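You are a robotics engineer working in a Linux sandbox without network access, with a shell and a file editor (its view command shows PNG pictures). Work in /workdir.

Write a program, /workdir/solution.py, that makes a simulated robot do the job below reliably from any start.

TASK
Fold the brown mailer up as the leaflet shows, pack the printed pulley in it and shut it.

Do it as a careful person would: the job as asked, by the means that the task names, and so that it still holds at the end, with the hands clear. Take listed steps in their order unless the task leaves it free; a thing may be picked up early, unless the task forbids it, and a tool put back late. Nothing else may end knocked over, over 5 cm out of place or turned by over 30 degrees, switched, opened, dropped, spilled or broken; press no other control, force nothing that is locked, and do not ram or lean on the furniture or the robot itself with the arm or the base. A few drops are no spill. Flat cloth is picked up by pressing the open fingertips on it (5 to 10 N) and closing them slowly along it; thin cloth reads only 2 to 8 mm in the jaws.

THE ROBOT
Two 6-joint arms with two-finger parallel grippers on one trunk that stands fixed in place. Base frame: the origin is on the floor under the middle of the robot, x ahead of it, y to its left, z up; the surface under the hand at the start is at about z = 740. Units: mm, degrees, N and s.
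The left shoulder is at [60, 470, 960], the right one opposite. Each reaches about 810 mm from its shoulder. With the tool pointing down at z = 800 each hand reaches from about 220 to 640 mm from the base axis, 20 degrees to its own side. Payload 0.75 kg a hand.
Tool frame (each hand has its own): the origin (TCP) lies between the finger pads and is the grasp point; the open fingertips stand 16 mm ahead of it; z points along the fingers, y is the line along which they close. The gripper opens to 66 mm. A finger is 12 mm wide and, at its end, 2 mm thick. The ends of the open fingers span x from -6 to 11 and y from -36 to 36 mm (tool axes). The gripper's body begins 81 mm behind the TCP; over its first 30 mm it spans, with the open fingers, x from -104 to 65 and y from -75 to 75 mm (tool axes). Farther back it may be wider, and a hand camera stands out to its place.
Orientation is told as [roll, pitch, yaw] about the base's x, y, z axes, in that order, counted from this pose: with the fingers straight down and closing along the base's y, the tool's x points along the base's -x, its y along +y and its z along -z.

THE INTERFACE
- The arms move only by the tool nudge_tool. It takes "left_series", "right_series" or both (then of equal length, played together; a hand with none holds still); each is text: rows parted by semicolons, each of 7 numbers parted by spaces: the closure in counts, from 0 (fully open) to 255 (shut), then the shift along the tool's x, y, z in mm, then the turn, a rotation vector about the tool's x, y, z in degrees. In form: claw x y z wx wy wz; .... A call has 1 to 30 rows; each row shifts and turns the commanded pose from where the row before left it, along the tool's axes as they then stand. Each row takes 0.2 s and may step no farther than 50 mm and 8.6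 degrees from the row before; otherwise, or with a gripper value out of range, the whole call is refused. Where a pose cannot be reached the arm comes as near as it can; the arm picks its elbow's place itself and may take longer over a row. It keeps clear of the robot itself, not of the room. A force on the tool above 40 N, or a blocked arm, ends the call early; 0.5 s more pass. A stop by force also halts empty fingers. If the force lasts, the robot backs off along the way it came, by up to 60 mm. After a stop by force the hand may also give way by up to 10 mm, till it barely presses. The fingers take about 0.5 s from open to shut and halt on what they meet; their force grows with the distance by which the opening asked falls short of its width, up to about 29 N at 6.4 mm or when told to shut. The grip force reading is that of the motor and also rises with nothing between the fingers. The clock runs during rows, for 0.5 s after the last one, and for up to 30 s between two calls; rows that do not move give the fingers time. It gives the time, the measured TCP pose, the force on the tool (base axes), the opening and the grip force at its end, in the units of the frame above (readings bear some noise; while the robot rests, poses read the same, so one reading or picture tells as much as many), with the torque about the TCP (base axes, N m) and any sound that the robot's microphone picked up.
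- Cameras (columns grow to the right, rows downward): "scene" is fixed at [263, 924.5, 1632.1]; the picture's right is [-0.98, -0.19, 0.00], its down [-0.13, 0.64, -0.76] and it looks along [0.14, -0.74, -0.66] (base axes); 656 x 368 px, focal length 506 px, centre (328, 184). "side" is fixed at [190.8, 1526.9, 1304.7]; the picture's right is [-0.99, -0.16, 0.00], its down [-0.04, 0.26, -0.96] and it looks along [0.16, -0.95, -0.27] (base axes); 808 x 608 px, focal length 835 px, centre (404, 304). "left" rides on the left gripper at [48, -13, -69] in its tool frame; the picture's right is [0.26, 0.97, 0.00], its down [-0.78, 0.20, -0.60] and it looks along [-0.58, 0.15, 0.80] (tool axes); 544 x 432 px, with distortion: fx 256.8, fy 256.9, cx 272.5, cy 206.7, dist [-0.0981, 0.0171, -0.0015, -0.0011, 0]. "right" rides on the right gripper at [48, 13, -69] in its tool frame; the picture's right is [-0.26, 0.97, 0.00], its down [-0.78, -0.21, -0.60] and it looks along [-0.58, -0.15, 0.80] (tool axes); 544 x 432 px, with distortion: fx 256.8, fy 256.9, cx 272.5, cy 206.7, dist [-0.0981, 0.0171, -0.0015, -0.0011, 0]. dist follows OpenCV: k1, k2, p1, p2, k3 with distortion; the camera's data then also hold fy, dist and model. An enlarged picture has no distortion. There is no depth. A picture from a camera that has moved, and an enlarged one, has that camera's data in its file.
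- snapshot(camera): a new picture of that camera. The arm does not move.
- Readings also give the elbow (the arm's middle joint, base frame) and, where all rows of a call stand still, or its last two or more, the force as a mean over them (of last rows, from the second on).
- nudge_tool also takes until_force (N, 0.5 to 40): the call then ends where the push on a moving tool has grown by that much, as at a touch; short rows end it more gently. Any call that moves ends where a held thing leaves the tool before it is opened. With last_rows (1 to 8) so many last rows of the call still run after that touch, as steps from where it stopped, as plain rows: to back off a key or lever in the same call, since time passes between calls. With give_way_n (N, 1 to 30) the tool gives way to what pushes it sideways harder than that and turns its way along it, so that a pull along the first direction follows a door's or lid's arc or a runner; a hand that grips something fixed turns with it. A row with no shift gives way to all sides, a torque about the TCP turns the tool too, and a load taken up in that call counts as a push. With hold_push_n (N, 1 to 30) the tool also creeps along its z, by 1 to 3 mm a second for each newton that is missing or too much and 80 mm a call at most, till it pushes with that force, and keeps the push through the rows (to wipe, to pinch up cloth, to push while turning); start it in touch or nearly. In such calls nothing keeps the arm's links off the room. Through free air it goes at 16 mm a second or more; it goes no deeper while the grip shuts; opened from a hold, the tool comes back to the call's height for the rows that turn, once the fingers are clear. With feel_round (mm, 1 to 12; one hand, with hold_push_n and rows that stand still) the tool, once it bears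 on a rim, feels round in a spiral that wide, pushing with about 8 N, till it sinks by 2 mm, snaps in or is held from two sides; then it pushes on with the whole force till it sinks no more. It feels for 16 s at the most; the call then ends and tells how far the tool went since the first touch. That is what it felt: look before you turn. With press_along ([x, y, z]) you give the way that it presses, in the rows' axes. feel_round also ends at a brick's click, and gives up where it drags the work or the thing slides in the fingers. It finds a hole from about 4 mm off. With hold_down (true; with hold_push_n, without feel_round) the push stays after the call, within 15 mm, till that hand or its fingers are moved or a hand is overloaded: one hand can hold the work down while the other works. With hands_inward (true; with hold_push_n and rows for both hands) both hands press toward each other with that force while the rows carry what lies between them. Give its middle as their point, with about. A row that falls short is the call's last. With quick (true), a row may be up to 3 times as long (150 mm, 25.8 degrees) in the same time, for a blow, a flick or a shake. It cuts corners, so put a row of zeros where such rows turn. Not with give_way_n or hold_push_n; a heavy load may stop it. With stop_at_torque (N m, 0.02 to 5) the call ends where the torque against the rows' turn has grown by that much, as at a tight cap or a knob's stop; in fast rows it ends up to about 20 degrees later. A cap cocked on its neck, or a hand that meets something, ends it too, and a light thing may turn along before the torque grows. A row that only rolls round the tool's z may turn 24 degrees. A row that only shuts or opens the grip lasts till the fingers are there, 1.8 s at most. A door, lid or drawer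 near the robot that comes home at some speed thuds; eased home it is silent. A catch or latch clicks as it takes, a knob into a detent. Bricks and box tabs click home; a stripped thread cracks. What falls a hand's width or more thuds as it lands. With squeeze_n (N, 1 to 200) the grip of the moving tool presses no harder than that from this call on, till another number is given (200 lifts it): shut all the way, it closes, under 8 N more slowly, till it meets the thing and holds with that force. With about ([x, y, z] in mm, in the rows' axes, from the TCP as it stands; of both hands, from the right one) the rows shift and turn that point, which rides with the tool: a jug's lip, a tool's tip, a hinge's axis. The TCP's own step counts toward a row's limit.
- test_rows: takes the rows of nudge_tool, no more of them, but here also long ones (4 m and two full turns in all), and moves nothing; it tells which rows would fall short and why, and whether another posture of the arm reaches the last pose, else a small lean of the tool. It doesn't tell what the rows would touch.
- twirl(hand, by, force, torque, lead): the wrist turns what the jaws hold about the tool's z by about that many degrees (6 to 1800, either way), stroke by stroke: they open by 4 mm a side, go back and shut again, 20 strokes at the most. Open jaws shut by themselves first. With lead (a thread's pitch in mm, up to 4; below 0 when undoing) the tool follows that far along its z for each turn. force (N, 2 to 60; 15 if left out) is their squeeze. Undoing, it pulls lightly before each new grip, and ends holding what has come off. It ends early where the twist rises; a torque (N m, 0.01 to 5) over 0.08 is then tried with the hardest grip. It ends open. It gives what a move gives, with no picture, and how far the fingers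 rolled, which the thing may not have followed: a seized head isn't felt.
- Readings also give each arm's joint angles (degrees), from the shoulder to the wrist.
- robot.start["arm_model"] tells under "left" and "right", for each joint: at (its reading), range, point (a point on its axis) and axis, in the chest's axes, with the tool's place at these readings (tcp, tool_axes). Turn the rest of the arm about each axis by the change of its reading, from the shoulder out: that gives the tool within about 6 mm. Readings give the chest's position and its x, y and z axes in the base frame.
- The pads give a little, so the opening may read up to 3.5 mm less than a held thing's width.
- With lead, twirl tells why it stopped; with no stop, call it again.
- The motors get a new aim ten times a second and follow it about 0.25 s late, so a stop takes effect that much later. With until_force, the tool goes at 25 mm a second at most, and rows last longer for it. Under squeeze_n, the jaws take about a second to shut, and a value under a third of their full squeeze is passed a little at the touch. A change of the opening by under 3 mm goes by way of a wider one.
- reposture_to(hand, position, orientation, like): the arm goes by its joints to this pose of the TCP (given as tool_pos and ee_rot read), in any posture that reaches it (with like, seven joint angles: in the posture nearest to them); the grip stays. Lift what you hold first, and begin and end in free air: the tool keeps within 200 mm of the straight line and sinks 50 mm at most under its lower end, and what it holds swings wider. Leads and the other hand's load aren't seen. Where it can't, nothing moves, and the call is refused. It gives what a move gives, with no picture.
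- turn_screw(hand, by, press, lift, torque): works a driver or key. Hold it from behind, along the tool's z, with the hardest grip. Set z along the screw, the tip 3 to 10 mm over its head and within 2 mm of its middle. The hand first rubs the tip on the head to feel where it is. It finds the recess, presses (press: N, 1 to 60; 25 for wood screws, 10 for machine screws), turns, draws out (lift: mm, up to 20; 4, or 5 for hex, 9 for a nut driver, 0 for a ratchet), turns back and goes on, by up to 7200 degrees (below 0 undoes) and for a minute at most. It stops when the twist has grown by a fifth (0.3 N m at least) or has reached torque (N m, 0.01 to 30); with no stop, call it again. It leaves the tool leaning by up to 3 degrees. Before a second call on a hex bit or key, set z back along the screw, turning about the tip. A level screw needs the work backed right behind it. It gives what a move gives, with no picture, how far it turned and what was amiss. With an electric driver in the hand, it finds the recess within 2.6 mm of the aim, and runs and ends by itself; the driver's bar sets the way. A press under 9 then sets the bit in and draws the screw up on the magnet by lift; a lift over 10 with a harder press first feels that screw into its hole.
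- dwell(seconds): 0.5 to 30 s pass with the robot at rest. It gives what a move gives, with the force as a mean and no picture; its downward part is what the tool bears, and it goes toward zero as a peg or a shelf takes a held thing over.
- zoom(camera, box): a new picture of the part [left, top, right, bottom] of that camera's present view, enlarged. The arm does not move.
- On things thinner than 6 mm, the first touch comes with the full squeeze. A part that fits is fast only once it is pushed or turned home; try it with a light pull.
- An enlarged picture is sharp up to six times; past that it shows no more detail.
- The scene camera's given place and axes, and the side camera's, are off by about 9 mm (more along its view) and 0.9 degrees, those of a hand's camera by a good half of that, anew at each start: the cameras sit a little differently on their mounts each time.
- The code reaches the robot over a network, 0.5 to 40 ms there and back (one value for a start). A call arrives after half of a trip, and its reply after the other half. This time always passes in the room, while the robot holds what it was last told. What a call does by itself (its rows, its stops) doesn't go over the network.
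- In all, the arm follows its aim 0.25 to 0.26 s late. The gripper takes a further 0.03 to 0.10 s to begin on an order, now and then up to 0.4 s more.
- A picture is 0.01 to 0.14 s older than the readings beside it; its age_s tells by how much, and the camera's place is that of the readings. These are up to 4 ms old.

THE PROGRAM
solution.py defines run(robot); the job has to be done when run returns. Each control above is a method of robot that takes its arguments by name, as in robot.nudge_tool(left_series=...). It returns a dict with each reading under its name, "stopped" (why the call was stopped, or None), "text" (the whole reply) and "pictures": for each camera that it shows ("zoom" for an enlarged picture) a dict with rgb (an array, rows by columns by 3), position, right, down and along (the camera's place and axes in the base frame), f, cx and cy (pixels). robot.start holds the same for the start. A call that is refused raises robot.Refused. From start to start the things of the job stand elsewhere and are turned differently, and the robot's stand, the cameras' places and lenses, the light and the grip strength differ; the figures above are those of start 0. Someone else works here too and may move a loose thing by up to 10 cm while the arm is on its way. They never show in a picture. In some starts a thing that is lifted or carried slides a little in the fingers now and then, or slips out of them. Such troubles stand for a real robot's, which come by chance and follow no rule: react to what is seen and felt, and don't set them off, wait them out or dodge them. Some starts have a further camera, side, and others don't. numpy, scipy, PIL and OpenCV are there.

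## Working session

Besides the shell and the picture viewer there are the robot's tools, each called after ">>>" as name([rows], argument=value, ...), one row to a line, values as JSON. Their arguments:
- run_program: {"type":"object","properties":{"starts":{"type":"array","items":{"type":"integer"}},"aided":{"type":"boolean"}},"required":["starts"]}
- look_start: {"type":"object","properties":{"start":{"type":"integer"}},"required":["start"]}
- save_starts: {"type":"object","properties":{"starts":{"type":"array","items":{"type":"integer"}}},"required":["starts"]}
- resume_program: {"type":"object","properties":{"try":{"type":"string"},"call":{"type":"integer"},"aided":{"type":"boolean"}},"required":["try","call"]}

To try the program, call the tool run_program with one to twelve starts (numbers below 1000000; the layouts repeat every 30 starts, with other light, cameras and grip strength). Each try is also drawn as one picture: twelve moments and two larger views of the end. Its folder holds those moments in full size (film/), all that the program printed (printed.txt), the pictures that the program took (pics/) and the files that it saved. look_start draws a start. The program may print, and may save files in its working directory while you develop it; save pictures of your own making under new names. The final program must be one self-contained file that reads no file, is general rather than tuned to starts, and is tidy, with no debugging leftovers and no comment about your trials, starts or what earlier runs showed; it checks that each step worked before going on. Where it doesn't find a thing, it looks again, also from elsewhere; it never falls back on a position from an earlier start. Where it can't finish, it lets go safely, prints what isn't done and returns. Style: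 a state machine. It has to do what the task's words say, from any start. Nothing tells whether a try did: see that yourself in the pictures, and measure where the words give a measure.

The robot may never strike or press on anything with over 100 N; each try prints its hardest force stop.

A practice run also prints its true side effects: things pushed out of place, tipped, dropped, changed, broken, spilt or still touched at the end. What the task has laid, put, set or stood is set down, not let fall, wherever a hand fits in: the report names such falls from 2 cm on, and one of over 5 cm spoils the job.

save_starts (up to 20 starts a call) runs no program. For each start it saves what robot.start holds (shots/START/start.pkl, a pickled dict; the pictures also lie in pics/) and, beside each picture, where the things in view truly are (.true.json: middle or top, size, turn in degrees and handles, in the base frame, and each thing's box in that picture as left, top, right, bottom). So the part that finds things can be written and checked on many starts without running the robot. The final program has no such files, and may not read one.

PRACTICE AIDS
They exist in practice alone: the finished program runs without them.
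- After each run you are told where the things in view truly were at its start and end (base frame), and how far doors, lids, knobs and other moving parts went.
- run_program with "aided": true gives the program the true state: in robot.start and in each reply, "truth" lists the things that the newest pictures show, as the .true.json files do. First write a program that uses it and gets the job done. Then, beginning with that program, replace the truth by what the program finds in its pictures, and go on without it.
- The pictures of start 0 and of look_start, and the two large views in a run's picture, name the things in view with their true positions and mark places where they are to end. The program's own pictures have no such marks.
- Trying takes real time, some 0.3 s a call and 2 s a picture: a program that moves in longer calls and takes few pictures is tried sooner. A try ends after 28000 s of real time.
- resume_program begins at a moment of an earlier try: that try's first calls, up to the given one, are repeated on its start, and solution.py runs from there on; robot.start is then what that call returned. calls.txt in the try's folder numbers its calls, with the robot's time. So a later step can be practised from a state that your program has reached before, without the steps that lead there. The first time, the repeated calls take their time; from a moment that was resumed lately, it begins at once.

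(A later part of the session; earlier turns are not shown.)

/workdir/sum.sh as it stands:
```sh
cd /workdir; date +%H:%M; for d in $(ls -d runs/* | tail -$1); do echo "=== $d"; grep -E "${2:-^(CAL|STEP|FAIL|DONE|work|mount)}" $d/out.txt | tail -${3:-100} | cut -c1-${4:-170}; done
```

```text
truly, parts that move: brown mailer right back ear turns from 90 (shut) to 0 (open) degrees: 0 at the start, -37.2 to 141.6 on the way, 89.5 at the end; brown mailer right outer wall turns from 90 (shut) to 0 (open) degrees: -0 at the start, -0.1 to 90.5 on the way, 89.5 at the end; brown mailer right wall top turns from 90 (shut) to 0 (open) degrees: 0 at the start, -1 to 98.2 on the way, 88.6 at the end; brown mailer back wall turns from 90 (shut) to 0 (open) degrees: -0 at the start, -0 to 91.5 on the way, 91.4 at the end; brown mailer right inner wall turns from 90 (shut) to 0 (open) degrees: 0 at the start, 0 to 101.3 on the way, 90.7 at the end; brown mailer right lid wing turns from 90 (shut) to 0 (open) degrees: 0 at the start, -9.8 to 155.5 on the way, 92.6 at the end; brown mailer right front ear turns from 90 (shut) to 0 (open) degrees: -0 at the start, -13.6 to 149.8 on the way, 89.5 at the end; brown mailer lid turns from 90 (shut) to 0 (open) degrees: -0 at the start, -3.9 to 91.1 on the way, 91.1 at the end

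start 39: the program ran to its end; ended at 857 s after 418 calls; force stops 0; side effects: none; picture: runs/050_start39/film.png
truly, at the start (base frame, mm): brown mailer middle [330.0, -1.0, 741.0], turned -90.0 degrees; printed pulley middle [509.0, 341.0, 756.0], turned -36.0 degrees; brown mailer inside top [334.0, -1.0, 743.0], turned -90.0 degrees; order tray middle [509.0, 341.0, 745.0], turned -36.0 degrees; brown mailer front wall middle [250.0, 0.0, 741.0], turned to 0.0 degrees (shut 90.0, open 0.0); brown mailer right front ear middle [251.0, -109.0, 741.0], turned to -0.0 degrees (shut 90.0, open 0.0); brown mailer right outer wall middle [330.0, -116.0, 741.0], turned to -0.0 degrees (shut 90.0, open 0.0); brown mailer left inner wall middle [331.0, 173.0, 741.0], turned to 0.0 degrees (shut 90.0, open 0.0); brown mailer right wall top middle [330.0, -146.0, 741.0], turned to 0.0 degrees (shut 90.0, open 0.0); brown mailer left wall top middle [331.0, 144.0, 741.0], turned to 0.0 degrees (shut 90.0, open 0.0); brown mailer back wall middle [411.0, -1.0, 741.0], turned to -0.0 degrees (shut 90.0, open 0.0); brown mailer right inner wall middle [329.0, -175.0, 741.0], turned to 0.0 degrees (shut 90.0, open 0.0); brown mailer right back ear middle [409.0, -110.0, 741.0], turned to 0.0 degrees (shut 90.0, open 0.0); brown mailer left front ear middle [252.0, 108.0, 741.0], turned to -0.0 degrees (shut 90.0, open 0.0); brown mailer left back ear middle [410.0, 107.0, 741.0], turned to 0.0 degrees (shut 90.0, open 0.0); brown mailer left outer wall middle [331.0, 114.0, 741.0], turned to -0.0 degrees (shut 90.0, open 0.0)
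truly, at the end (base frame, mm): brown mailer middle [374.0, -19.0, 741.0], turned -93.0 degrees; printed pulley middle [379.0, -20.0, 755.0], turned -126.0 degrees; brown mailer inside top [378.0, -19.0, 743.0], turned -93.0 degrees; brown mailer left wall top middle [379.0, 66.0, 795.0], turned to 80.6 degrees (shut 90.0, open 0.0); brown mailer right wall top middle [369.0, -104.0, 795.0], turned to 84.6 degrees (shut 90.0, open 0.0); brown mailer left front ear middle [348.0, 68.0, 767.0], turned to 89.5 degrees (shut 90.0, open 0.0); brown mailer right front ear middle [338.0, -102.0, 767.0], turned to 89.5 degrees (shut 90.0, open 0.0); brown mailer left lid wing middle [378.0, 57.0, 774.0], turned to 93.5 degrees (shut 90.0, open 0.0); brown mailer left outer wall middle [379.0, 70.0, 768.0], turned to 89.5 degrees (shut 90.0, open 0.0); brown mailer left inner wall middle [379.0, 63.0, 770.0], turned to 98.5 degrees (shut 90.0, open 0.0); brown mailer right lid wing middle [369.0, -95.0, 774.0], turned to 92.1 degrees (shut 90.0, open 0.0); brown mailer right outer wall middle [369.0, -107.0, 768.0], turned to 89.5 degrees (shut 90.0, open 0.0); brown mailer right inner wall middle [370.0, -100.0, 769.0], turned to 94.6 degrees (shut 90.0, open 0.0); brown mailer left back ear middle [409.0, 65.0, 766.0], turned to 89.5 degrees (shut 90.0, open 0.0); brown mailer right back ear middle [399.0, -105.0, 766.0], turned to 89.5 degrees (shut 90.0, open 0.0); brown mailer lid middle [374.0, -19.0, 793.0], turned to 89.8 degrees (shut 90.0, open 0.0)
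truly, parts that move: brown mailer front wall turns from 90 (shut) to 0 (open) degrees: 0 at the start, 0 to 140.9 on the way, 88.9 at the end; brown mailer right front ear turns from 90 (shut) to 0 (open) degrees: -0 at the start, -13 to 146.2 on the way, 89.5 at the end; brown mailer right outer wall turns from 90 (shut) to 0 (open) degrees: -0 at the start, -0.1 to 90.6 on the way, 89.5 at the end; brown mailer left inner wall turns from 90 (shut) to 0 (open) degrees: 0 at the start, 0 to 110.7 on the way, 98.5 at the end; brown mailer right wall top turns from 90 (shut) to 0 (open) degrees: 0 at the start, -0.9 to 98 on the way, 84.6 at the end; brown mailer left wall top turns from 90 (shut) to 0 (open) degrees: 0 at the start, -1 to 97.5 on the way, 80.6 at the end; brown mailer back wall turns from 90 (shut) to 0 (open) degrees: -0 at the start, -0 to 91.5 on the way, 91.4 at the end; brown mailer right inner wall turns from 90 (shut) to 0 (open) degrees: 0 at the start, 0 to 111.2 on the way, 94.6 at the end

start 30: the program ran to its end; ended at 956 s after 476 calls; force stops 1, the hardest at 40 N; side effects: none; picture: runs/050_start30/film.png
truly, at the start (base frame, mm): brown mailer middle [392.0, -29.0, 741.0], turned -110.0 degrees; printed pulley middle [548.0, 286.0, 756.0], turned 83.0 degrees; brown mailer inside top [396.0, -30.0, 743.0], turned -110.0 degrees; brown mailer right outer wall middle [352.0, -137.0, 741.0], turned to -0.0 degrees (shut 90.0, open 0.0); brown mailer right wall top middle [342.0, -165.0, 741.0], turned to 0.0 degrees (shut 90.0, open 0.0); brown mailer right front ear middle [280.0, -103.0, 741.0], turned to -0.0 degrees (shut 90.0, open 0.0); brown mailer right inner wall middle [331.0, -192.0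, 741.0], turned to 0.0 degrees (shut 90.0, open 0.0); brown mailer left front ear middle [355.0, 100.0, 741.0], turned to -0.0 degrees (shut 90.0, open 0.0); brown mailer right back ear middle [428.0, -158.0, 741.0], turned to 0.0 degrees (shut 90.0, open 0.0); brown mailer front wall middle [317.0, -1.0, 741.0], turned to 0.0 degrees (shut 90.0, open 0.0); brown mailer left wall top middle [442.0, 107.0, 741.0], turned to 0.0 degrees (shut 90.0, open 0.0); brown mailer left inner wall middle [452.0, 134.0, 741.0], turned to 0.0 degrees (shut 90.0, open 0.0); brown mailer left outer wall middle [432.0, 79.0, 741.0], turned to -0.0 degrees (shut 90.0, open 0.0); brown mailer back wall middle [468.0, -57.0, 741.0], turned to -0.0 degrees (shut 90.0, open 0.0); brown mailer right lid wing middle [509.0, -175.0, 741.0], turned to 0.0 degrees (shut 90.0, open 0.0); brown mailer lid middle [541.0, -84.0, 741.0], turned to -0.0 degrees (shut 90.0, open 0.0)
truly, at the end (base frame, mm): brown mailer middle [372.0, -10.0, 741.0], turned -101.0 degrees; printed pulley middle [378.0, -8.0, 755.0], turned -9.0 degrees; brown mailer inside top [376.0, -11.0, 743.0], turned -101.0 degrees; brown mailer left wall top middle [389.0, 74.0, 795.0], turned to 82.0 degrees (shut 90.0, open 0.0); brown mailer right wall top middle [356.0, -93.0, 795.0], turned to 83.1 degrees (shut 90.0, open 0.0); brown mailer left front ear middle [358.0, 80.0, 767.0], turned to 89.5 degrees (shut 90.0, open 0.0); brown mailer left lid wing middle [387.0, 65.0, 773.0], turned to 92.1 degrees (shut 90.0, open 0.0); brown mailer left outer wall middle [389.0, 77.0, 768.0], turned to 89.5 degrees (shut 90.0, open 0.0); brown mailer left inner wall middle [388.0, 70.0, 769.0], turned to 97.2 degrees (shut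 90.0, open 0.0); brown mailer right front ear middle [326.0, -87.0, 767.0], turned to 89.5 degrees (shut 90.0, open 0.0); brown mailer right outer wall middle [355.0, -97.0, 768.0], turned to 89.5 degrees (shut 90.0, open 0.0); brown mailer right lid wing middle [358.0, -85.0, 773.0], turned to 92.1 degrees (shut 90.0, open 0.0); brown mailer right inner wall middle [357.0, -90.0, 769.0], turned to 96.0 degrees (shut 90.0, open 0.0); brown mailer left back ear middle [418.0, 68.0, 766.0], turned to 89.5 degrees (shut 90.0, open 0.0); brown mailer lid middle [373.0, -10.0, 792.0], turned to 91.1 degrees (shut 90.0, open 0.0); brown mailer right back ear middle [385.0, -99.0, 766.0], turned to 89.5 degrees (shut 90.0, open 0.0)
truly, parts that move: brown mailer right outer wall turns from 90 (shut) to 0 (open) degrees: -0 at the start, -0.1 to 90.6 on the way, 89.5 at the end; brown mailer right wall top turns from 90 (shut) to 0 (open) degrees: 0 at the start, -1.2 to 98.4 on the way, 83.1 at the end; brown mailer right front ear turns from 90 (shut) to 0 (open) degrees: -0 at the start, -27.4 to 154.2 on the way, 89.5 at the end; brown mailer right inner wall turns from 90 (shut) to 0 (open) degrees: 0 at the start, 0 to 108.5 on the way, 96 at the end; brown mailer left front ear turns from 90 (shut) to 0 (open) degrees: -0 at the start, -27.9 to 146.4 on the way, 89.5 at the end; brown mailer right back ear turns from 90 (shut) to 0 (open) degrees: 0 at the start, -30 to 138.6 on the way, 89.5 at the end; brown mailer front wall turns from 90 (shut) to 0 (open) degrees: 0 at the start, 0 to 146 on the way, 88.9 at the end; brown mailer left wall top turns from 90 (shut) to 0 (open) degrees: 0 at the start, -1 to 98.2 on the way, 82 at the end

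start 31: the program ran to its end; ended at 921 s after 476 calls; force stops 0; side effects: none; picture: runs/050_start31/film.png
truly, at the start (base frame, mm): brown mailer middle [393.0, 18.0, 741.0], turned -96.0 degrees; printed pulley middle [562.0, 301.0, 756.0], turned 72.0 degrees; brown mailer inside top [397.0, 17.0, 743.0], turned -96.0 degrees; brown mailer front wall middle [313.0, 25.0, 741.0], turned to 0.0 degrees (shut 90.0, open 0.0); brown mailer left inner wall middle [410.0, 191.0, 741.0], turned to 0.0 degrees (shut 90.0, open 0.0); brown mailer right front ear middle [304.0, -83.0, 741.0], turned to -0.0 degrees (shut 90.0, open 0.0); brown mailer right outer wall middle [382.0, -97.0, 741.0], turned to -0.0 degrees (shut 90.0, open 0.0); brown mailer left wall top middle [407.0, 162.0, 741.0], turned to 0.0 degrees (shut 90.0, open 0.0); brown mailer left front ear middle [325.0, 133.0, 741.0], turned to -0.0 degrees (shut 90.0, open 0.0); brown mailer right wall top middle [379.0, -127.0, 741.0], turned to 0.0 degrees (shut 90.0, open 0.0); brown mailer left outer wall middle [404.0, 132.0, 741.0], turned to -0.0 degrees (shut 90.0, open 0.0); brown mailer right inner wall middle [376.0, -156.0, 741.0], turned to 0.0 degrees (shut 90.0, open 0.0); brown mailer right back ear middle [461.0, -98.0, 741.0], turned to 0.0 degrees (shut 90.0, open 0.0); brown mailer back wall middle [473.0, 10.0, 741.0], turned to -0.0 degrees (shut 90.0, open 0.0); brown mailer left back ear middle [482.0, 118.0, 741.0], turned to 0.0 degrees (shut 90.0, open 0.0); brown mailer right lid wing middle [543.0, -94.0, 741.0], turned to 0.0 degrees (shut 90.0, open 0.0)
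truly, at the end (base frame, mm): brown mailer middle [384.0, -14.0, 741.0], turned -98.0 degrees; printed pulley middle [391.0, -19.0, 755.0], turned -3.0 degrees; brown mailer inside top [388.0, -15.0, 743.0], turned -98.0 degrees; brown mailer left wall top middle [396.0, 70.0, 795.0], turned to 81.1 degrees (shut 90.0, open 0.0); brown mailer right wall top middle [371.0, -99.0, 795.0], turned to 87.1 degrees (shut 90.0, open 0.0); brown mailer left front ear middle [365.0, 74.0, 767.0], turned to 89.5 degrees (shut 90.0, open 0.0); brown mailer left lid wing middle [395.0, 61.0, 773.0], turned to 92.0 degrees (shut 90.0, open 0.0); brown mailer left outer wall middle [396.0, 73.0, 768.0], turned to 89.5 degrees (shut 90.0, open 0.0); brown mailer right front ear middle [341.0, -94.0, 767.0], turned to 89.4 degrees (shut 90.0, open 0.0); brown mailer left inner wall middle [395.0, 66.0, 770.0], turned to 98.0 degrees (shut 90.0, open 0.0); brown mailer right outer wall middle [371.0, -102.0, 768.0], turned to 89.5 degrees (shut 90.0, open 0.0); brown mailer right lid wing middle [373.0, -90.0, 773.0], turned to 91.5 degrees (shut 90.0, open 0.0); brown mailer right inner wall middle [372.0, -95.0, 769.0], turned to 92.1 degrees (shut 90.0, open 0.0); brown mailer left back ear middle [425.0, 66.0, 766.0], turned to 89.5 degrees (shut 90.0, open 0.0); brown mailer right back ear middle [401.0, -103.0, 766.0], turned to 89.5 degrees (shut 90.0, open 0.0); brown mailer lid middle [384.0, -14.0, 792.0], turned to 91.1 degrees (shut 90.0, open 0.0)
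truly, parts that move: brown mailer front wall turns from 90 (shut) to 0 (open) degrees: 0 at the start, 0 to 144.5 on the way, 89 at the end; brown mailer left inner wall turns from 90 (shut) to 0 (open) degrees: 0 at the start, 0 to 109.3 on the way, 98 at the end; brown mailer right front ear turns from 90 (shut) to 0 (open) degrees: -0 at the start, -23.2 to 145.3 on the way, 89.4 at the end; brown mailer right outer wall turns from 90 (shut) to 0 (open) degrees: -0 at the start, -0.1 to 90.5 on the way, 89.5 at the end; brown mailer left wall top turns from 90 (shut) to 0 (open) degrees: 0 at the start, -1 to 97.8 on the way, 81.1 at the end; brown mailer left front ear turns from 90 (shut) to 0 (open) degrees: -0 at the start, -24.2 to 146.6 on the way, 89.5 at the end; brown mailer right wall top turns from 90 (shut) to 0 (open) degrees: 0 at the start, -0.9 to 98.2 on the way, 87.1 at the end; brown mailer left outer wall turns from 90 (shut) to 0 (open) degrees: -0 at the start, -3.9 to 90.5 on the way, 89.5 at the end

start 40: the program ran to its end; ended at 1144 s after 332 calls; force stops 0; side effects: none; picture: runs/050_start40/film.png
truly, at the start (base frame, mm): brown mailer middle [298.0, 44.0, 741.0], turned -87.0 degrees; printed pulley middle [494.0, 281.0, 756.0], turned 41.0 degrees; brown mailer inside top [302.0, 45.0, 743.0], turned -87.0 degrees; brown mailer front wall middle [218.0, 40.0, 741.0], turned to -0.0 degrees (shut 90.0, open 0.0); brown mailer right outer wall middle [305.0, -71.0, 741.0], turned to -0.0 degrees (shut 90.0, open 0.0); brown mailer right front ear middle [226.0, -69.0, 741.0], turned to -0.0 degrees (shut 90.0, open 0.0); brown mailer back wall middle [379.0, 49.0, 741.0], turned to -0.0 degrees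 (shut 90.0, open 0.0); brown mailer right wall top middle [307.0, -100.0, 741.0], turned to 0.0 degrees (shut 90.0, open 0.0); brown mailer right back ear middle [384.0, -59.0, 741.0], turned to 0.0 degrees (shut 90.0, open 0.0); brown mailer right inner wall middle [309.0, -130.0, 741.0], turned to 0.0 degrees (shut 90.0, open 0.0); order tray middle [494.0, 281.0, 745.0], turned 41.0 degrees; brown mailer left outer wall middle [292.0, 159.0, 741.0], turned to -0.0 degrees (shut 90.0, open 0.0); brown mailer left front ear middle [213.0, 148.0, 741.0], turned to -0.0 degrees (shut 90.0, open 0.0); brown mailer left back ear middle [371.0, 157.0, 741.0], turned to 0.0 degrees (shut 90.0, open 0.0); brown mailer lid middle [458.0, 54.0, 741.0], turned to -0.0 degrees (shut 90.0, open 0.0); brown mailer left wall top middle [290.0, 189.0, 741.0], turned to 0.0 degrees (shut 90.0, open 0.0)
truly, at the end (base frame, mm): brown mailer middle [291.0, 69.0, 795.0], turned -112.0 degrees; printed pulley middle [494.0, 281.0, 756.0], turned 41.0 degrees; brown mailer inside top [292.0, 68.0, 791.0], turned -112.0 degrees; brown mailer front wall middle [310.0, 61.0, 854.0], turned to 84.5 degrees (shut 90.0, open 0.0); brown mailer left front ear middle [346.0, 140.0, 831.0], turned to 86.7 degrees (shut 90.0, open 0.0); brown mailer right front ear middle [278.0, -25.0, 832.0], turned to 73.6 degrees (shut 90.0, open 0.0); brown mailer left outer wall middle [350.0, 159.0, 797.0], turned to 50.6 degrees (shut 90.0, open 0.0); brown mailer left inner wall middle [375.0, 138.0, 800.0], turned to 75.5 degrees (shut 90.0, open 0.0); brown mailer left wall top middle [378.0, 165.0, 799.0], turned to 43.0 degrees (shut 90.0, open 0.0); brown mailer right inner wall middle [241.0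, -97.0, 797.0], turned to 1.4 degrees (shut 90.0, open 0.0); brown mailer left back ear middle [352.0, 139.0, 765.0], turned to 82.8 degrees (shut 90.0, open 0.0); brown mailer right outer wall middle [252.0, -39.0, 796.0], turned to 10.5 degrees (shut 90.0, open 0.0); brown mailer right wall top middle [246.0, -68.0, 796.0], turned to 1.4 degrees (shut 90.0, open 0.0); brown mailer back wall middle [320.0, 57.0, 741.0], turned to 84.8 degrees (shut 90.0, open 0.0); brown mailer right back ear middle [285.0, -24.0, 765.0], turned to 80.7 degrees (shut 90.0, open 0.0); brown mailer lid middle [393.0, 27.0, 745.0], turned to 3.8 degrees (shut 90.0, open 0.0)
truly, parts that move: brown mailer front wall turns from 90 (shut) to 0 (open) degrees: -0 at the start, -0 to 142.7 on the way, 84.5 at the end; brown mailer right outer wall turns from 90 (shut) to 0 (open) degrees: -0 at the start, -0.1 to 27.6 on the way, 10.5 at the end; brown mailer right front ear turns from 90 (shut) to 0 (open) degrees: -0 at the start, -18.2 to 149.6 on the way, 73.6 at the end; brown mailer back wall turns from 90 (shut) to 0 (open) degrees: -0 at the start, -0 to 89.2 on the way, 84.8 at the end; brown mailer right wall top turns from 90 (shut) to 0 (open) degrees: 0 at the start, -1.1 to 3.7 on the way, 1.4 at the end; brown mailer right back ear turns from 90 (shut) to 0 (open) degrees: 0 at the start, -27.8 to 142.1 on the way, 80.7 at the end; brown mailer right inner wall turns from 90 (shut) to 0 (open) degrees: 0 at the start, 0 to 3.2 on the way, 1.4 at the end; brown mailer left outer wall turns from 90 (shut) to 0 (open) degrees: -0 at the start, -1.7 to 90.5 on the way, 50.6 at the end

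start 42: the program ran to its end; ended at 906 s after 448 calls; force stops 0; side effects: none; picture: runs/050_start42/film.png
truly, at the start (base frame, mm): brown mailer middle [352.0, 64.0, 741.0], turned -81.0 degrees; printed pulley middle [443.0, 292.0, 756.0], turned -129.0 degrees; brown mailer inside top [356.0, 65.0, 743.0], turned -81.0 degrees; brown mailer right front ear middle [291.0, -55.0, 741.0], turned to -0.0 degrees (shut 90.0, open 0.0); brown mailer front wall middle [273.0, 52.0, 741.0], turned to 0.0 degrees (shut 90.0, open 0.0); brown mailer right outer wall middle [370.0, -50.0, 741.0], turned to -0.0 degrees (shut 90.0, open 0.0); brown mailer right wall top middle [375.0, -79.0, 741.0], turned to 0.0 degrees (shut 90.0, open 0.0); brown mailer right inner wall middle [379.0, -108.0, 741.0], turned to 0.0 degrees (shut 90.0, open 0.0); brown mailer right back ear middle [447.0, -31.0, 741.0], turned to 0.0 degrees (shut 90.0, open 0.0); order tray middle [443.0, 292.0, 745.0], turned -129.0 degrees; brown mailer back wall middle [432.0, 77.0, 741.0], turned to -0.0 degrees (shut 90.0, open 0.0); brown mailer left front ear middle [257.0, 159.0, 741.0], turned to -0.0 degrees (shut 90.0, open 0.0); brown mailer left inner wall middle [325.0, 236.0, 741.0], turned to 0.0 degrees (shut 90.0, open 0.0); brown mailer left outer wall middle [334.0, 178.0, 741.0], turned to -0.0 degrees (shut 90.0, open 0.0); brown mailer left wall top middle [330.0, 207.0, 741.0], turned to 0.0 degrees (shut 90.0, open 0.0); brown mailer left back ear middle [413.0, 183.0, 741.0], turned to 0.0 degrees (shut 90.0, open 0.0)
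truly, at the end (base frame, mm): brown mailer middle [365.0, -21.0, 742.0], turned -96.0 degrees; printed pulley middle [371.0, -25.0, 755.0], turned 135.0 degrees; brown mailer inside top [369.0, -22.0, 743.0], turned -96.0 degrees; brown mailer left wall top middle [374.0, 63.0, 795.0], turned to 79.8 degrees (shut 90.0, open 0.0); brown mailer right wall top middle [356.0, -106.0, 794.0], turned to 95.0 degrees (shut 90.0, open 0.0); brown mailer left front ear middle [343.0, 67.0, 767.0], turned to 89.5 degrees (shut 90.0, open 0.0); brown mailer left lid wing middle [372.0, 54.0, 774.0], turned to 93.4 degrees (shut 90.0, open 0.0); brown mailer right front ear middle [325.0, -103.0, 767.0], turned to 89.5 degrees (shut 90.0, open 0.0); brown mailer left outer wall middle [374.0, 67.0, 768.0], turned to 89.6 degrees (shut 90.0, open 0.0); brown mailer right lid wing middle [357.0, -97.0, 774.0], turned to 91.5 degrees (shut 90.0, open 0.0); brown mailer left inner wall middle [373.0, 60.0, 770.0], turned to 99.3 degrees (shut 90.0, open 0.0); brown mailer right outer wall middle [356.0, -109.0, 768.0], turned to 89.5 degrees (shut 90.0, open 0.0); brown mailer right inner wall middle [357.0, -103.0, 768.0], turned to 84.9 degrees (shut 90.0, open 0.0); brown mailer left back ear middle [403.0, 60.0, 766.0], turned to 89.5 degrees (shut 90.0, open 0.0); brown mailer right back ear middle [386.0, -109.0, 766.0], turned to 89.5 degrees (shut 90.0, open 0.0); brown mailer lid middle [365.0, -21.0, 793.0], turned to 89.9 degrees (shut 90.0, open 0.0)
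truly, parts that move: brown mailer right front ear turns from 90 (shut) to 0 (open) degrees: -0 at the start, -21.9 to 151.2 on the way, 89.5 at the end; brown mailer front wall turns from 90 (shut) to 0 (open) degrees: 0 at the start, 0 to 144.1 on the way, 89 at the end; brown mailer right outer wall turns from 90 (shut) to 0 (open) degrees: -0 at the start, -0.1 to 90.5 on the way, 89.5 at the end; brown mailer right wall top turns from 90 (shut) to 0 (open) degrees: 0 at the start, -1.1 to 98.3 on the way, 95 at the end; brown mailer right inner wall turns from 90 (shut) to 0 (open) degrees: 0 at the start, 0 to 110.1 on the way, 84.9 at the end; brown mailer right back ear turns from 90 (shut) to 0 (open) degrees: 0 at the start, -27.8 to 142.8 on the way, 89.5 at the end; brown mailer back wall turns from 90 (shut) to 0 (open) degrees: -0 at the start, -0 to 91.5 on the way, 91.4 at the end; brown mailer left front ear turns from 90 (shut) to 0 (open) degrees: -0 at the start, -23.1 to 148.1 on the way, 89.5 at the end

start 44: the program ran to its end; ended at 870 s after 423 calls; force stops 0; side effects: none; picture: runs/050_start44/film.png
truly, at the start (base frame, mm): brown mailer middle [257.0, -7.0, 741.0], turned -92.0 degrees; printed pulley middle [449.0, 318.0, 756.0], turned 101.0 degrees; brown mailer inside top [261.0, -7.0, 743.0], turned -92.0 degrees; brown mailer right back ear middle [333.0, -118.0, 741.0], turned to 0.0 degrees (shut 90.0, open 0.0); brown mailer right lid wing middle [415.0, -108.0, 741.0], turned to 0.0 degrees (shut 90.0, open 0.0); brown mailer back wall middle [338.0, -10.0, 741.0], turned to -0.0 degrees (shut 90.0, open 0.0); brown mailer right outer wall middle [254.0, -122.0, 741.0], turned to -0.0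 degrees (shut 90.0, open 0.0); brown mailer right wall top middle [253.0, -152.0, 741.0], turned to 0.0 degrees (shut 90.0, open 0.0); brown mailer lid middle [417.0, -12.0, 741.0], turned to -0.0 degrees (shut 90.0, open 0.0); brown mailer right inner wall middle [252.0, -181.0, 741.0], turned to 0.0 degrees (shut 90.0, open 0.0); order tray middle [449.0, 318.0, 745.0], turned 101.0 degrees; brown mailer tuck flap middle [492.0, -14.0, 741.0], turned to -0.0 degrees (shut 90.0, open 0.0); brown mailer right front ear middle [175.0, -113.0, 741.0], turned to -0.0 degrees (shut 90.0, open 0.0); brown mailer front wall middle [177.0, -5.0, 741.0], turned to 0.0 degrees (shut 90.0, open 0.0); brown mailer left back ear middle [340.0, 99.0, 741.0], turned to 0.0 degrees (shut 90.0, open 0.0); brown mailer left lid wing middle [421.0, 84.0, 741.0], turned to 0.0 degrees (shut 90.0, open 0.0)
truly, at the end (base frame, mm): brown mailer middle [375.0, -9.0, 741.0], turned -99.0 degrees; printed pulley middle [380.0, -10.0, 755.0], turned 11.0 degrees; brown mailer inside top [379.0, -10.0, 743.0], turned -99.0 degrees; brown mailer left wall top middle [388.0, 75.0, 795.0], turned to 81.6 degrees (shut 90.0, open 0.0); brown mailer right wall top middle [362.0, -94.0, 794.0], turned to 92.6 degrees (shut 90.0, open 0.0); brown mailer left front ear middle [355.0, 80.0, 769.0], turned to 89.4 degrees (shut 90.0, open 0.0); brown mailer right front ear middle [330.0, -89.0, 769.0], turned to 89.4 degrees (shut 90.0, open 0.0); brown mailer left lid wing middle [386.0, 66.0, 773.0], turned to 93.4 degrees (shut 90.0, open 0.0); brown mailer left outer wall middle [388.0, 78.0, 768.0], turned to 89.5 degrees (shut 90.0, open 0.0); brown mailer right outer wall middle [362.0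, -97.0, 768.0], turned to 89.5 degrees (shut 90.0, open 0.0); brown mailer right lid wing middle [364.0, -85.0, 773.0], turned to 92.5 degrees (shut 90.0, open 0.0); brown mailer left inner wall middle [387.0, 71.0, 769.0], turned to 97.5 degrees (shut 90.0, open 0.0); brown mailer right inner wall middle [363.0, -90.0, 768.0], turned to 86.7 degrees (shut 90.0, open 0.0); brown mailer right back ear middle [392.0, -98.0, 766.0], turned to 89.5 degrees (shut 90.0, open 0.0); brown mailer left back ear middle [417.0, 70.0, 766.0], turned to 89.5 degrees (shut 90.0, open 0.0); brown mailer lid middle [375.0, -9.0, 792.0], turned to 91.0 degrees (shut 90.0, open 0.0)
truly, parts that move: brown mailer right back ear turns from 90 (shut) to 0 (open) degrees: 0 at the start, -34.2 to 143.2 on the way, 89.5 at the end; brown mailer right lid wing turns from 90 (shut) to 0 (open) degrees: 0 at the start, -11.2 to 155.3 on the way, 92.5 at the end; brown mailer back wall turns from 90 (shut) to 0 (open) degrees: -0 at the start, -0 to 91.5 on the way, 91.4 at the end; brown mailer right outer wall turns from 90 (shut) to 0 (open) degrees: -0 at the start, -0.1 to 90.5 on the way, 89.5 at the end; brown mailer right wall top turns from 90 (shut) to 0 (open) degrees: 0 at the start, -1 to 97.9 on the way, 92.6 at the end; brown mailer lid turns from 90 (shut) to 0 (open) degrees: -0 at the start, -1.3 to 91.1 on the way, 91 at the end; brown mailer right inner wall turns from 90 (shut) to 0 (open) degrees: 0 at the start, 0 to 109.2 on the way, 86.7 at the end; brown mailer tuck flap turns from 90 (shut) to 0 (open) degrees: -0 at the start, -16.2 to 123.5 on the way, 88.4 at the end

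start 48: the program ran to its end; ended at 929 s after 462 calls; force stops 0; side effects: none; picture: runs/050_start48/film.png
truly, at the start (base frame, mm): brown mailer middle [300.0, -10.0, 741.0], turned -106.0 degrees; printed pulley middle [296.0, 298.0, 756.0], turned 68.0 degrees; brown mailer inside top [304.0, -11.0, 743.0], turned -106.0 degrees; brown mailer right back ear middle [346.0, -136.0, 741.0], turned to 0.0 degrees (shut 90.0, open 0.0); brown mailer back wall middle [378.0, -33.0, 741.0], turned to -0.0 degrees (shut 90.0, open 0.0); brown mailer right outer wall middle [268.0, -121.0, 741.0], turned to -0.0 degrees (shut 90.0, open 0.0); brown mailer right wall top middle [260.0, -149.0, 741.0], turned to 0.0 degrees (shut 90.0, open 0.0); brown mailer right lid wing middle [428.0, -147.0, 741.0], turned to 0.0 degrees (shut 90.0, open 0.0); brown mailer lid middle [453.0, -54.0, 741.0], turned to -0.0 degrees (shut 90.0, open 0.0); brown mailer right inner wall middle [252.0, -178.0, 741.0], turned to 0.0 degrees (shut 90.0, open 0.0); brown mailer right front ear middle [194.0, -93.0, 741.0], turned to -0.0 degrees (shut 90.0, open 0.0); brown mailer front wall middle [223.0, 12.0, 741.0], turned to 0.0 degrees (shut 90.0, open 0.0); brown mailer left back ear middle [406.0, 72.0, 741.0], turned to 0.0 degrees (shut 90.0, open 0.0); brown mailer tuck flap middle [526.0, -75.0, 741.0], turned to -0.0 degrees (shut 90.0, open 0.0); brown mailer left outer wall middle [332.0, 100.0, 741.0], turned to -0.0 degrees (shut 90.0, open 0.0); brown mailer left lid wing middle [481.0, 38.0, 741.0], turned to 0.0 degrees (shut 90.0, open 0.0)
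truly, at the end (base frame, mm): brown mailer middle [363.0, -30.0, 741.0], turned -99.0 degrees; printed pulley middle [371.0, -31.0, 755.0], turned -22.0 degrees; brown mailer inside top [367.0, -31.0, 743.0], turned -99.0 degrees; brown mailer right wall top middle [350.0, -115.0, 794.0], turned to 92.9 degrees (shut 90.0, open 0.0); brown mailer left wall top middle [377.0, 54.0, 795.0], turned to 80.1 degrees (shut 90.0, open 0.0); brown mailer right front ear middle [320.0, -110.0, 767.0], turned to 89.5 degrees (shut 90.0, open 0.0); brown mailer right lid wing middle [352.0, -106.0, 773.0], turned to 92.4 degrees (shut 90.0, open 0.0); brown mailer right outer wall middle [350.0, -118.0, 768.0], turned to 89.5 degrees (shut 90.0, open 0.0); brown mailer left front ear middle [346.0, 58.0, 767.0], turned to 89.5 degrees (shut 90.0, open 0.0); brown mailer right inner wall middle [351.0, -111.0, 768.0], turned to 86.4 degrees (shut 90.0, open 0.0); brown mailer left outer wall middle [377.0, 57.0, 768.0], turned to 89.6 degrees (shut 90.0, open 0.0); brown mailer left lid wing middle [375.0, 44.0, 773.0], turned to 93.3 degrees (shut 90.0, open 0.0); brown mailer left inner wall middle [376.0, 50.0, 770.0], turned to 99.1 degrees (shut 90.0, open 0.0); brown mailer right back ear middle [380.0, -119.0, 766.0], turned to 89.5 degrees (shut 90.0, open 0.0); brown mailer left back ear middle [406.0, 49.0, 766.0], turned to 89.5 degrees (shut 90.0, open 0.0); brown mailer lid middle [364.0, -31.0, 792.0], turned to 91.1 degrees (shut 90.0, open 0.0)
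truly, parts that move: brown mailer right back ear turns from 90 (shut) to 0 (open) degrees: 0 at the start, -35.9 to 140.2 on the way, 89.5 at the end; brown mailer back wall turns from 90 (shut) to 0 (open) degrees: -0 at the start, -0 to 91.5 on the way, 91.4 at the end; brown mailer right outer wall turns from 90 (shut) to 0 (open) degrees: -0 at the start, -0.2 to 90.5 on the way, 89.5 at the end; brown mailer right wall top turns from 90 (shut) to 0 (open) degrees: 0 at the start, -1.1 to 98.5 on the way, 92.9 at the end; brown mailer right lid wing turns from 90 (shut) to 0 (open) degrees: 0 at the start, -9.5 to 155.1 on the way, 92.4 at the end; brown mailer lid turns from 90 (shut) to 0 (open) degrees: -0 at the start, -0.3 to 91.1 on the way, 91.1 at the end; brown mailer right inner wall turns from 90 (shut) to 0 (open) degrees: 0 at the start, 0 to 109.4 on the way, 86.4 at the end; brown mailer right front ear turns from 90 (shut) to 0 (open) degrees: -0 at the start, -14.5 to 150.2 on the way, 89.5 at the end
```

```bash
cd /workdir; sh sum.sh 10 '^(FAIL|The mailer|Not done|work|Trouble|STOP|.*Error)' 8 150; echo; grep -vE '^(match|mount)' runs/050_start7/out.txt | tail -n +8 | cut -c1-130 | head -50
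```

```text
23:01
=== runs/050_start30
work [array([364, -20, -5]), array([364, -20, -5])] [549 293 744]
STOP stopped in row 2 (left hand): the held thing left the tool; 
STOP stopped in row 8 (left hand): the force on the tool passed i
Trouble: stopped in row 8 (left hand): the force on the tool passed its limit at 40 N (the readings are from after the stop); the commanded pose is no
STOP stopped in row 6 (right hand): the held thing left the tool;
The mailer is folded and shut, with the pulley in it.
=== runs/050_start31
work [array([364, -20, -5]), array([364, -20, -5])] [568 307 744]
STOP stopped in row 6 (left hand): the held thing left the tool; 
STOP stopped in row 4 (right hand): the held thing left the tool;
STOP stopped in row 2 (left hand): the held thing left the tool; 
The mailer is folded and shut, with the pulley in it.
=== runs/050_start35
work [array([360, -20, -5]), array([364, -20, -5])] [508 319 744]
STOP stopped in row 6 (left hand): the held thing left the tool; 
STOP stopped in row 6 (right hand): the held thing left the tool;
STOP stopped in row 2 (left hand): the held thing left the tool; 
The mailer is folded and shut, with the pulley in it.
=== runs/050_start39
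work [array([364, -20, -5]), array([364, -20, -5])] [510 355 744]
STOP stopped in row 6 (left hand): the held thing left the tool; 
STOP stopped in row 4 (right hand): the held thing left the tool;
STOP stopped in row 2 (left hand): the held thing left the tool; 
The mailer is folded and shut, with the pulley in it.
=== runs/050_start40
work [array([360, -35, -3.0]), array([364, -20, -5])] [503 282 744]
Trouble: the mailer is not to be seen
Trouble: the mailer is not to be seen
Trouble: the mailer is not to be seen
Trouble: the mailer is not to be seen
Trouble: the mailer is not to be seen
Trouble: the mailer is not to be seen
Not done: roll the left side, roll the right side, fold the right wing, fold the left wing, pack the pulley, fold the flap, shut the lid
=== runs/050_start42
work [array([364, -20, -5]), array([364, -20, -5])] [443 297 744]
STOP stopped in row 6 (left hand): the held thing left the tool; 
STOP stopped in row 6 (right hand): the held thing left the tool;
STOP stopped in row 2 (left hand): the held thing left the tool; 
The mailer is folded and shut, with the pulley in it.
=== runs/050_start44
work [array([364, -20, -5]), array([364, -20, -5])] [459 315 744]
STOP stopped in row 1 (left hand): the held thing left the tool; 
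STOP stopped in row 6 (right hand): the held thing left the tool;
STOP stopped in row 2 (left hand): the held thing left the tool; 
The mailer is folded and shut, with the pulley in it.
=== runs/050_start48
work [array([364, -35, -5]), array([364, -20, -5])] [293 305 744]
STOP stopped in row 6 (left hand): the held thing left the tool; 
STOP stopped in row 1 (right hand): the held thing left the tool;
STOP stopped in row 1 (left hand): the held thing left the tool; 
The mailer is folded and shut, with the pulley in it.
=== runs/050_start7
Trouble: left hand out of reach, approached as far as the arm can
STOP left hand out of reach, approached as far as the arm can
Trouble: left hand out of reach, approached as far as the arm can
STOP left hand out of reach, approached as far as the arm can
Trouble: left hand out of reach, approached as far as the arm can
Not done: fold the front wall, fold the back wall, fold the right ears, fold the left ears, straighten the walls, roll the left side, roll the right s
STOP left hand out of reach, approached as far as the arm can
Trouble: left hand out of reach, approached as far as the arm can
=== runs/050_start8
work [array([372, -40, -9]), array([364, -20, -5])] [592 120 744]
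STOP stopped in row 6 (left hand): the held thing left the tool; 
STOP stopped in row 6 (right hand): the held thing left the tool;
STOP stopped in row 2 (left hand): the held thing left the tool; 
The mailer is folded and shut, with the pulley in it.

work [array([356, -175, -3.0]), array([364, -25, -5])] [536 21 744]
STEP move the mailer within reach
   drag #32 L [54 74 3] lag [2.0 -2.9 1.6] R [63 -62 6] lag [8 -2.3 -0.9] box 311,-136,-24 t0 
   drag #33 L [61 73 4] lag [1.1 -0.2 1.4] R [94 -60 5] lag [-1.1 0.4 -0.3] box 325,-147,-18 t0 
   drag #34 L [67 74 2.8] lag [0.7 -0.6 2.2] R [114 -55 5] lag [-0.5 0.6 -0.5] box 335,-154,-14 t0 
   drag #35 L [71 75 3] lag [2.0 -1.7 1.8] R [134 -48 5] lag [-1.2 -0.1 -0.3] box 345,-160,-8 t0 
   drag #36 L [78 74 3] lag [0.6 -1.6 1.6] R [152 -43 6] lag [-0.6 0.5 -0.6] box 357,-166,-5 t0 
   dragged #36 L [78 74 3] lag [0.6 -1.6 1.6] R [152 -43 6] lag [-0.6 0.5 -0.6] 
LOOK #40 1.00 (359 -167 -5)  | err [2.0 -0.7 0.4] 
STEP look the mailer over
cal [358.7, -172.6, -3.8] 0.29
cal [358.1, -167.1, -4.4] 0.34
LOOK #49 1.00 (358 -166 -4)  | err [0.0 0.0 0.5] 
STEP raise the front wall
   table 0.19440701424696272 #54 R [-75 -110 13] lag [-0.8 0.5 -1.2] 
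   edge [0.9 -4 -0.0] #55 R [-75 -109 13] lag [-0.9 5 0.2] box 357,-167,-5 t0 
   15 #58 R [-84 -98 26] lag [9 -9 -1.6] box 356,-168,-6 t0 
   released #59 R [-75 -117 34] lag [-0.8 -0.7 0.0] box 355,-168,-6 t0 
   table 0.21953615192239795 #65 R [-75 -111 13] lag [-0.8 0.8 -1.2] 
   edge [1.0 -6 0.1] #66 R [-75 -111 13] lag [-1.0 7 0.1] 
   8 #67 R [-82 -103 20] lag [7 -7 -1.8] box 354,-168,-7 t0 
   released #68 R [-77 -119 28] lag [0.5 0.0 0.1] 
   table 0.4697148475410131 #71 R [-75 -110 13] lag [-1.1 -0.0 -1.5] 
   edge [-4 2.2 -0.1] #72 R [-80 -103 13] lag [4 -1.2 0.5] box 354,-168,-8 t0 
   48 #80 R [-82 -86 51] lag [2.6 -2.1 -1.7] box 353,-168,-9 t0 rfe=49
   released #81 R [-75 -102 59] lag [-0.6 -0.6 -0.7] rfe=21
   grip 2 #84 R [-75 -99 24] lag [-1.3 -0.7 -1.7] rfe=55
   raised #85 R [-51 -99 29] lag [2.2 -0.3 2.4] box 353,-168,-8 t2 F=51 rfe=57 lbe=2 lo=2
STOP stopped in row 1 (left hand): the force on the tool passed i
   flat #90 R [-53 -122 52] lag [0.3 0.3 1.1] box 352,-167,-9 t0 F=18 rfe=10
LOOK #93 1.01 (354 -168 -8) F=17 rfe=11 | err [-0.7 -0.2 1.0] 
STEP fold the front wall
  # 95 left hand out of reach, approached as far as the arm can row 6 (row 6: joint 2 at its end (1 is at the shoulder); short by 
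STOP left hand out of reach, approached as far as the arm can
Trouble: left hand out of reach, approached as far as the arm can
LOOK #101 0.99 (343 -113 -20) F=17 | err [-1.3 0.1 0.4] 
STEP move the mailer within reach
STOP stopped in row 3 (left hand): the force on the tool passed i
Trouble: stopped in row 3 (left hand): the force on the tool passed its limit at 40 N (the readings are from after the stop); the 
LOOK #111 0.99 (349 -120 -19)  | err [0.1 -0.0 0.5] 
STEP move the mailer within reach
   drag #114 L [5 64 4] lag [-4 -7 0.5] R [6 -75 6] lag [6 -4 -1.2] box 353,-128,-20 t0 
   drag #115 L [1.5 47 4] lag [-0.4 -1.9 1.0] R [22 -86 6] lag [1.2 -2.7 -0.6] box 357,-142,-15 t0 lo=0
   drag #116 L [-0.0 33 4] lag [1.4 0.7 0.5] R [33 -96 5] lag [1.1 -3 -0.4] box 360,-153,-12 t0 
   drag #117 L [-0.9 20 3] lag [2.5 0.7 1.7] R [43 -105 6] lag [1.4 -3 -0.6] box 363,-164,-9 t0 
   drag #118 L [1.2 7 4] lag [0.8 0.9 1.1] R [53 -115 6] lag [2.4 -2.1 -0.5] box 366,-175,-7 t0 
   dragged #118 L [1.2 7 4] lag [0.8 0.9 1.1] R [53 -115 6] lag [2.4 -2.1 -0.5] 
LOOK #122 1.00 (367 -175 -6)  | err [0.0 0.4 1.2] 
STEP fold the front wall
  # 124 left hand out of reach, approached as far as the arm can row 6 (row 6: joint 2 at its end (1 is at the shoulder); short by
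```

```bash
cd /workdir; awk '/STEP straighten/{p=1} p' runs/050_start40/out.txt | cut -c1-170 | head -60
```

```text
STEP straighten the walls
   f[0.3 0.1 1.0] #212 L [-70 76 36] lag [1.1 0.1 1.7] box 360,-17,-2 t0 F=87
   f[0.5 0.3 1.7] #213 L [-64 76 39] lag [1.6 0.3 1.2] F=92
   pushed #216 L [49 106 107] lag [-1.3 -1.7 0.8] lid=8 lw=6 F=85 B=93
   righted #217 L [92 164 98] lag [1.1 0.6 2.1] lw=1 B=89
LOOK #220 0.98 (369 -23 -2) B=89 | err [0.7 0.1 -0.4] 
STEP roll the left side
   grip 1.8 #226 R [-53 -47 33] lag [-0.6 -0.4 -1.4] box 361,-16,-3 t0 F=90 B=88 lid=5
   tilted #228 L [-11 222 11] lag [-0.7 0.2 -0.6] R [-52 -49 49] lag [-1.5 1.6 1.2] box 362,-15,-2 t8 F=85 ro=3
   down #230 L [-10 191 8] lag [-2.0 -1.1 0.2] R [-52 -48 33] lag [-1.9 0.9 -0.9] box 362,-18,-3 t0 F=90 lo=11 lt=6 li=5 ro=1
   f[-1.0 0.3 1.1] #231 L [-11 189 14] lag [-1.5 -0.6 1.2] lt=9 li=8
   f[-2.1 0.7 0.7] #232 L [-8 180 36] lag [-4 -0.7 -1.0] box 362,-18,-3 t1 lo=23
   f[-1.7 -0.8 -0.6] #233 L [-10 166 58] lag [-1.6 -3 -1.1] F=92 lo=29 lt=17 li=14
   f[-0.5 -0.7 -0.3] #234 L [-18 140 72] lag [6 2.4 1.0] B=85 lo=41 lt=32 li=10
   f[-0.1 -0.7 -0.1] #235 L [-14 117 82] lag [2.2 0.9 0.5] box 362,-18,-3 t0 lo=61 lt=26 li=7
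   f[0.3 -1.2 -0.8] #236 L [-13 91 86] lag [0.8 -0.3 -0.6] lfe=89 lbe=88 lo=79 lt=24
   f[0.2 -1.5 -1.1] #237 L [-14 80 85] lag [-1.4 -1.2 -0.4] box 362,-17,-3 t0 lo=88
   f[0.4 -1.4 -2.2] #238 L [-15 92 69] lag [0.4 1.5 -1.8] F=90 lbe=90 lo=90 lt=34 li=10
   f[0.3 -1.0 -2.7] #239 L [-15 86 56] lag [-0.1 1.5 -1.3] lt=57
   f[0.1 -0.7 -2.6] #240 L [-15 79 40] lag [-0.2 0.8 -0.3] lt=88
   f[0.2 -0.3 -4] #241 L [-15 71 36] lag [0.2 2.7 -2.8] lbe=94 lt=97 li=18
   f[0.3 -0.0 -4] #242 L [-16 72 22] lag [0.8 1.4 -0.4] lbe=92 li=40
   low #243 L [-17 71 3] lag [2.6 1.7 0.8] lbe=90 lo=88 li=48
   half #244 [-20 79 3] o 30.0 Fz -4 [88.1, 37.9, 115.0] [359.0, -13.0, 742.0]
   pinched #246 [-23 84 7] o 29.1 Fz -10 [88.8, 31.4, 122.3] [357.0, -9.0, 744.0]
   dragged #248 [-22 82 4] o 29.1 Fz 1 [88.6, 34.6, 119.3] [357.0, -10.0, 742.0]
   half #249 [-20 82 4] o 28.8 Fz 0 [88.6, 34.6, 119.4] [359.0, -11.0, 742.0]
   pinched #251 [-23 84 7] o 28.2 Fz -10 [89.2, 28.7, 125.6] [357.0, -8.0, 744.0]
   dragged #253 [-22 83 4] o 28.5 Fz 4 [88.9, 31.8, 122.8] [357.0, -10.0, 741.0]
   half #254 [-21 83 4] o 28.2 Fz -0 [89.0, 31.7, 122.9] [358.0, -10.0, 742.0]
   pinched #256 [-22 84 6] o 27.9 Fz -10 [89.3, 27.7, 126.9] [358.0, -9.0, 743.0]
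   dragged #258 [-22 83 3] o 27.9 Fz 5 [89.2, 29.5, 125.4] [357.0, -10.0, 741.0]
   side #260 [-33 100 73] o 37.8 Fz -12 [89.8, 26.8, 130.1] [350.0, 14.0, 787.0]
LOOK #266 0.14 (375 -11 11) F=75 lo=25 lt=12 li=12 lw=-15 | err [75 -74 33] F=75!84 lo=25!51 lt=12!43 li=12!76
LOOK #269 0.18 (359 59 13) F=36 flap=-4 rbe=71 lo=104 lt=97 li=89 lw=5 | err [60 -4 35] F=36!84 lo=104!51 lt=97!43
LOOK #272 0.15 (377 -7 11) F=69 rbe=89 lo=-5 lt=16 li=62 | err [78 -70 33] F=69!84 B=90!85 lo=-5!51 lt=16!43
Trouble: the mailer is not to be seen
LOOK #277 0.14 (375 -12 12) lo=21 lt=20 li=8 lw=-16 | err [75 -75 34] F=74!84 lo=21!51 lt=20!43 li=8!76
LOOK #280 0.14 (379 -7 12) lo=25 lt=1 li=25 | err [79 -70 34] F=67!84 lo=25!51 lt=1!43 li=25!76
LOOK #283 0.16 (378 -6 11) flap=1 lo=-14 lt=3 li=85 lw=1 | err [79 -69 33] F=67!84 B=90!85 lid=8!4 lo=-14!51 lt=3!43
Trouble: the mailer is not to be seen
LOOK #288 0.14 (374 -12 12) lo=29 lt=11 li=3 lw=-17 | err [75 -75 34] F=74!84 lo=29!51 lt=11!43 li=3!76
LOOK #291 0.14 (377 -8 12) lo=23 lt=5 li=25 | err [78 -71 34] F=68!84 lo=23!51 lt=5!43 li=25!76
LOOK #294 0.17 (377 -6 11) flap=1 lo=-15 lt=5 li=84 lw=2 | err [78 -69 33] F=68!84 B=90!85 lid=8!4 lo=-15!51 lt=5!43
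Trouble: the mailer is not to be seen
LOOK #299 0.18 (370 70 -22) flap=-11 lo=109 lt=-0 li=-12 lw=-9 rw=15 | err [71 7 -0.3] F=73!84 lo=109!51 lt=-0!43 li=-12!76
LOOK #302 0.14 (377 -7 12) flap=7 lo=25 lt=2 li=26 rw=0 | err [78 -70 34] F=68!84 lo=25!51 lt=2!43 li=26!76
LOOK #305 0.16 (377 -6 10) lo=-13 lt=5 li=84 lw=3 | err [78 -69 32] F=69!84 B=89!85 lid=9!4 lo=-13!51 lt=5!43
Trouble: the mailer is not to be seen
LOOK #310 0.14 (375 -12 12) lo=25 lt=23 li=-2 lw=-17 | err [75 -75 34] F=74!84 lo=25!51 lt=23!43 li=-2!76
LOOK #313 0.13 (382 -5 15) lo=26 lt=6 li=22 | err [83 -68 37] F=66!84 lo=26!51 lt=6!43 li=22!76
LOOK #316 0.16 (378 -5 11) flap=1 lo=-15 lt=4 li=85 lw=4 | err [79 -68 33] F=67!84 B=89!85 lid=9!4 lo=-15!51 lt=4!43
Trouble: the mailer is not to be seen
LOOK #321 0.17 (360 59 15) F=37 flap=-9 lo=106 lt=106 li=37 lw=-15 rw=11 | err [60 -4 37] F=37!84 lo=106!51 lt=106!43 li=37!76
LOOK #324 0.14 (377 -9 13) F=68 flap=11 lo=32 lt=-14 li=29 rw=0 | err [78 -72 35] F=68!84 lt=-14!43 li=29!76
LOOK #327 0.15 (378 -6 10) flap=2 lo=-14 lt=3 li=85 lw=2 | err [79 -69 32] F=67!84 B=89!85 lid=9!4 lo=-14!51 lt=3!43
Trouble: the mailer is not to be seen
Not done: roll the left side, roll the right side, fold the right wing, fold the left wing, pack the pulley, fold the flap, shut the lid
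```

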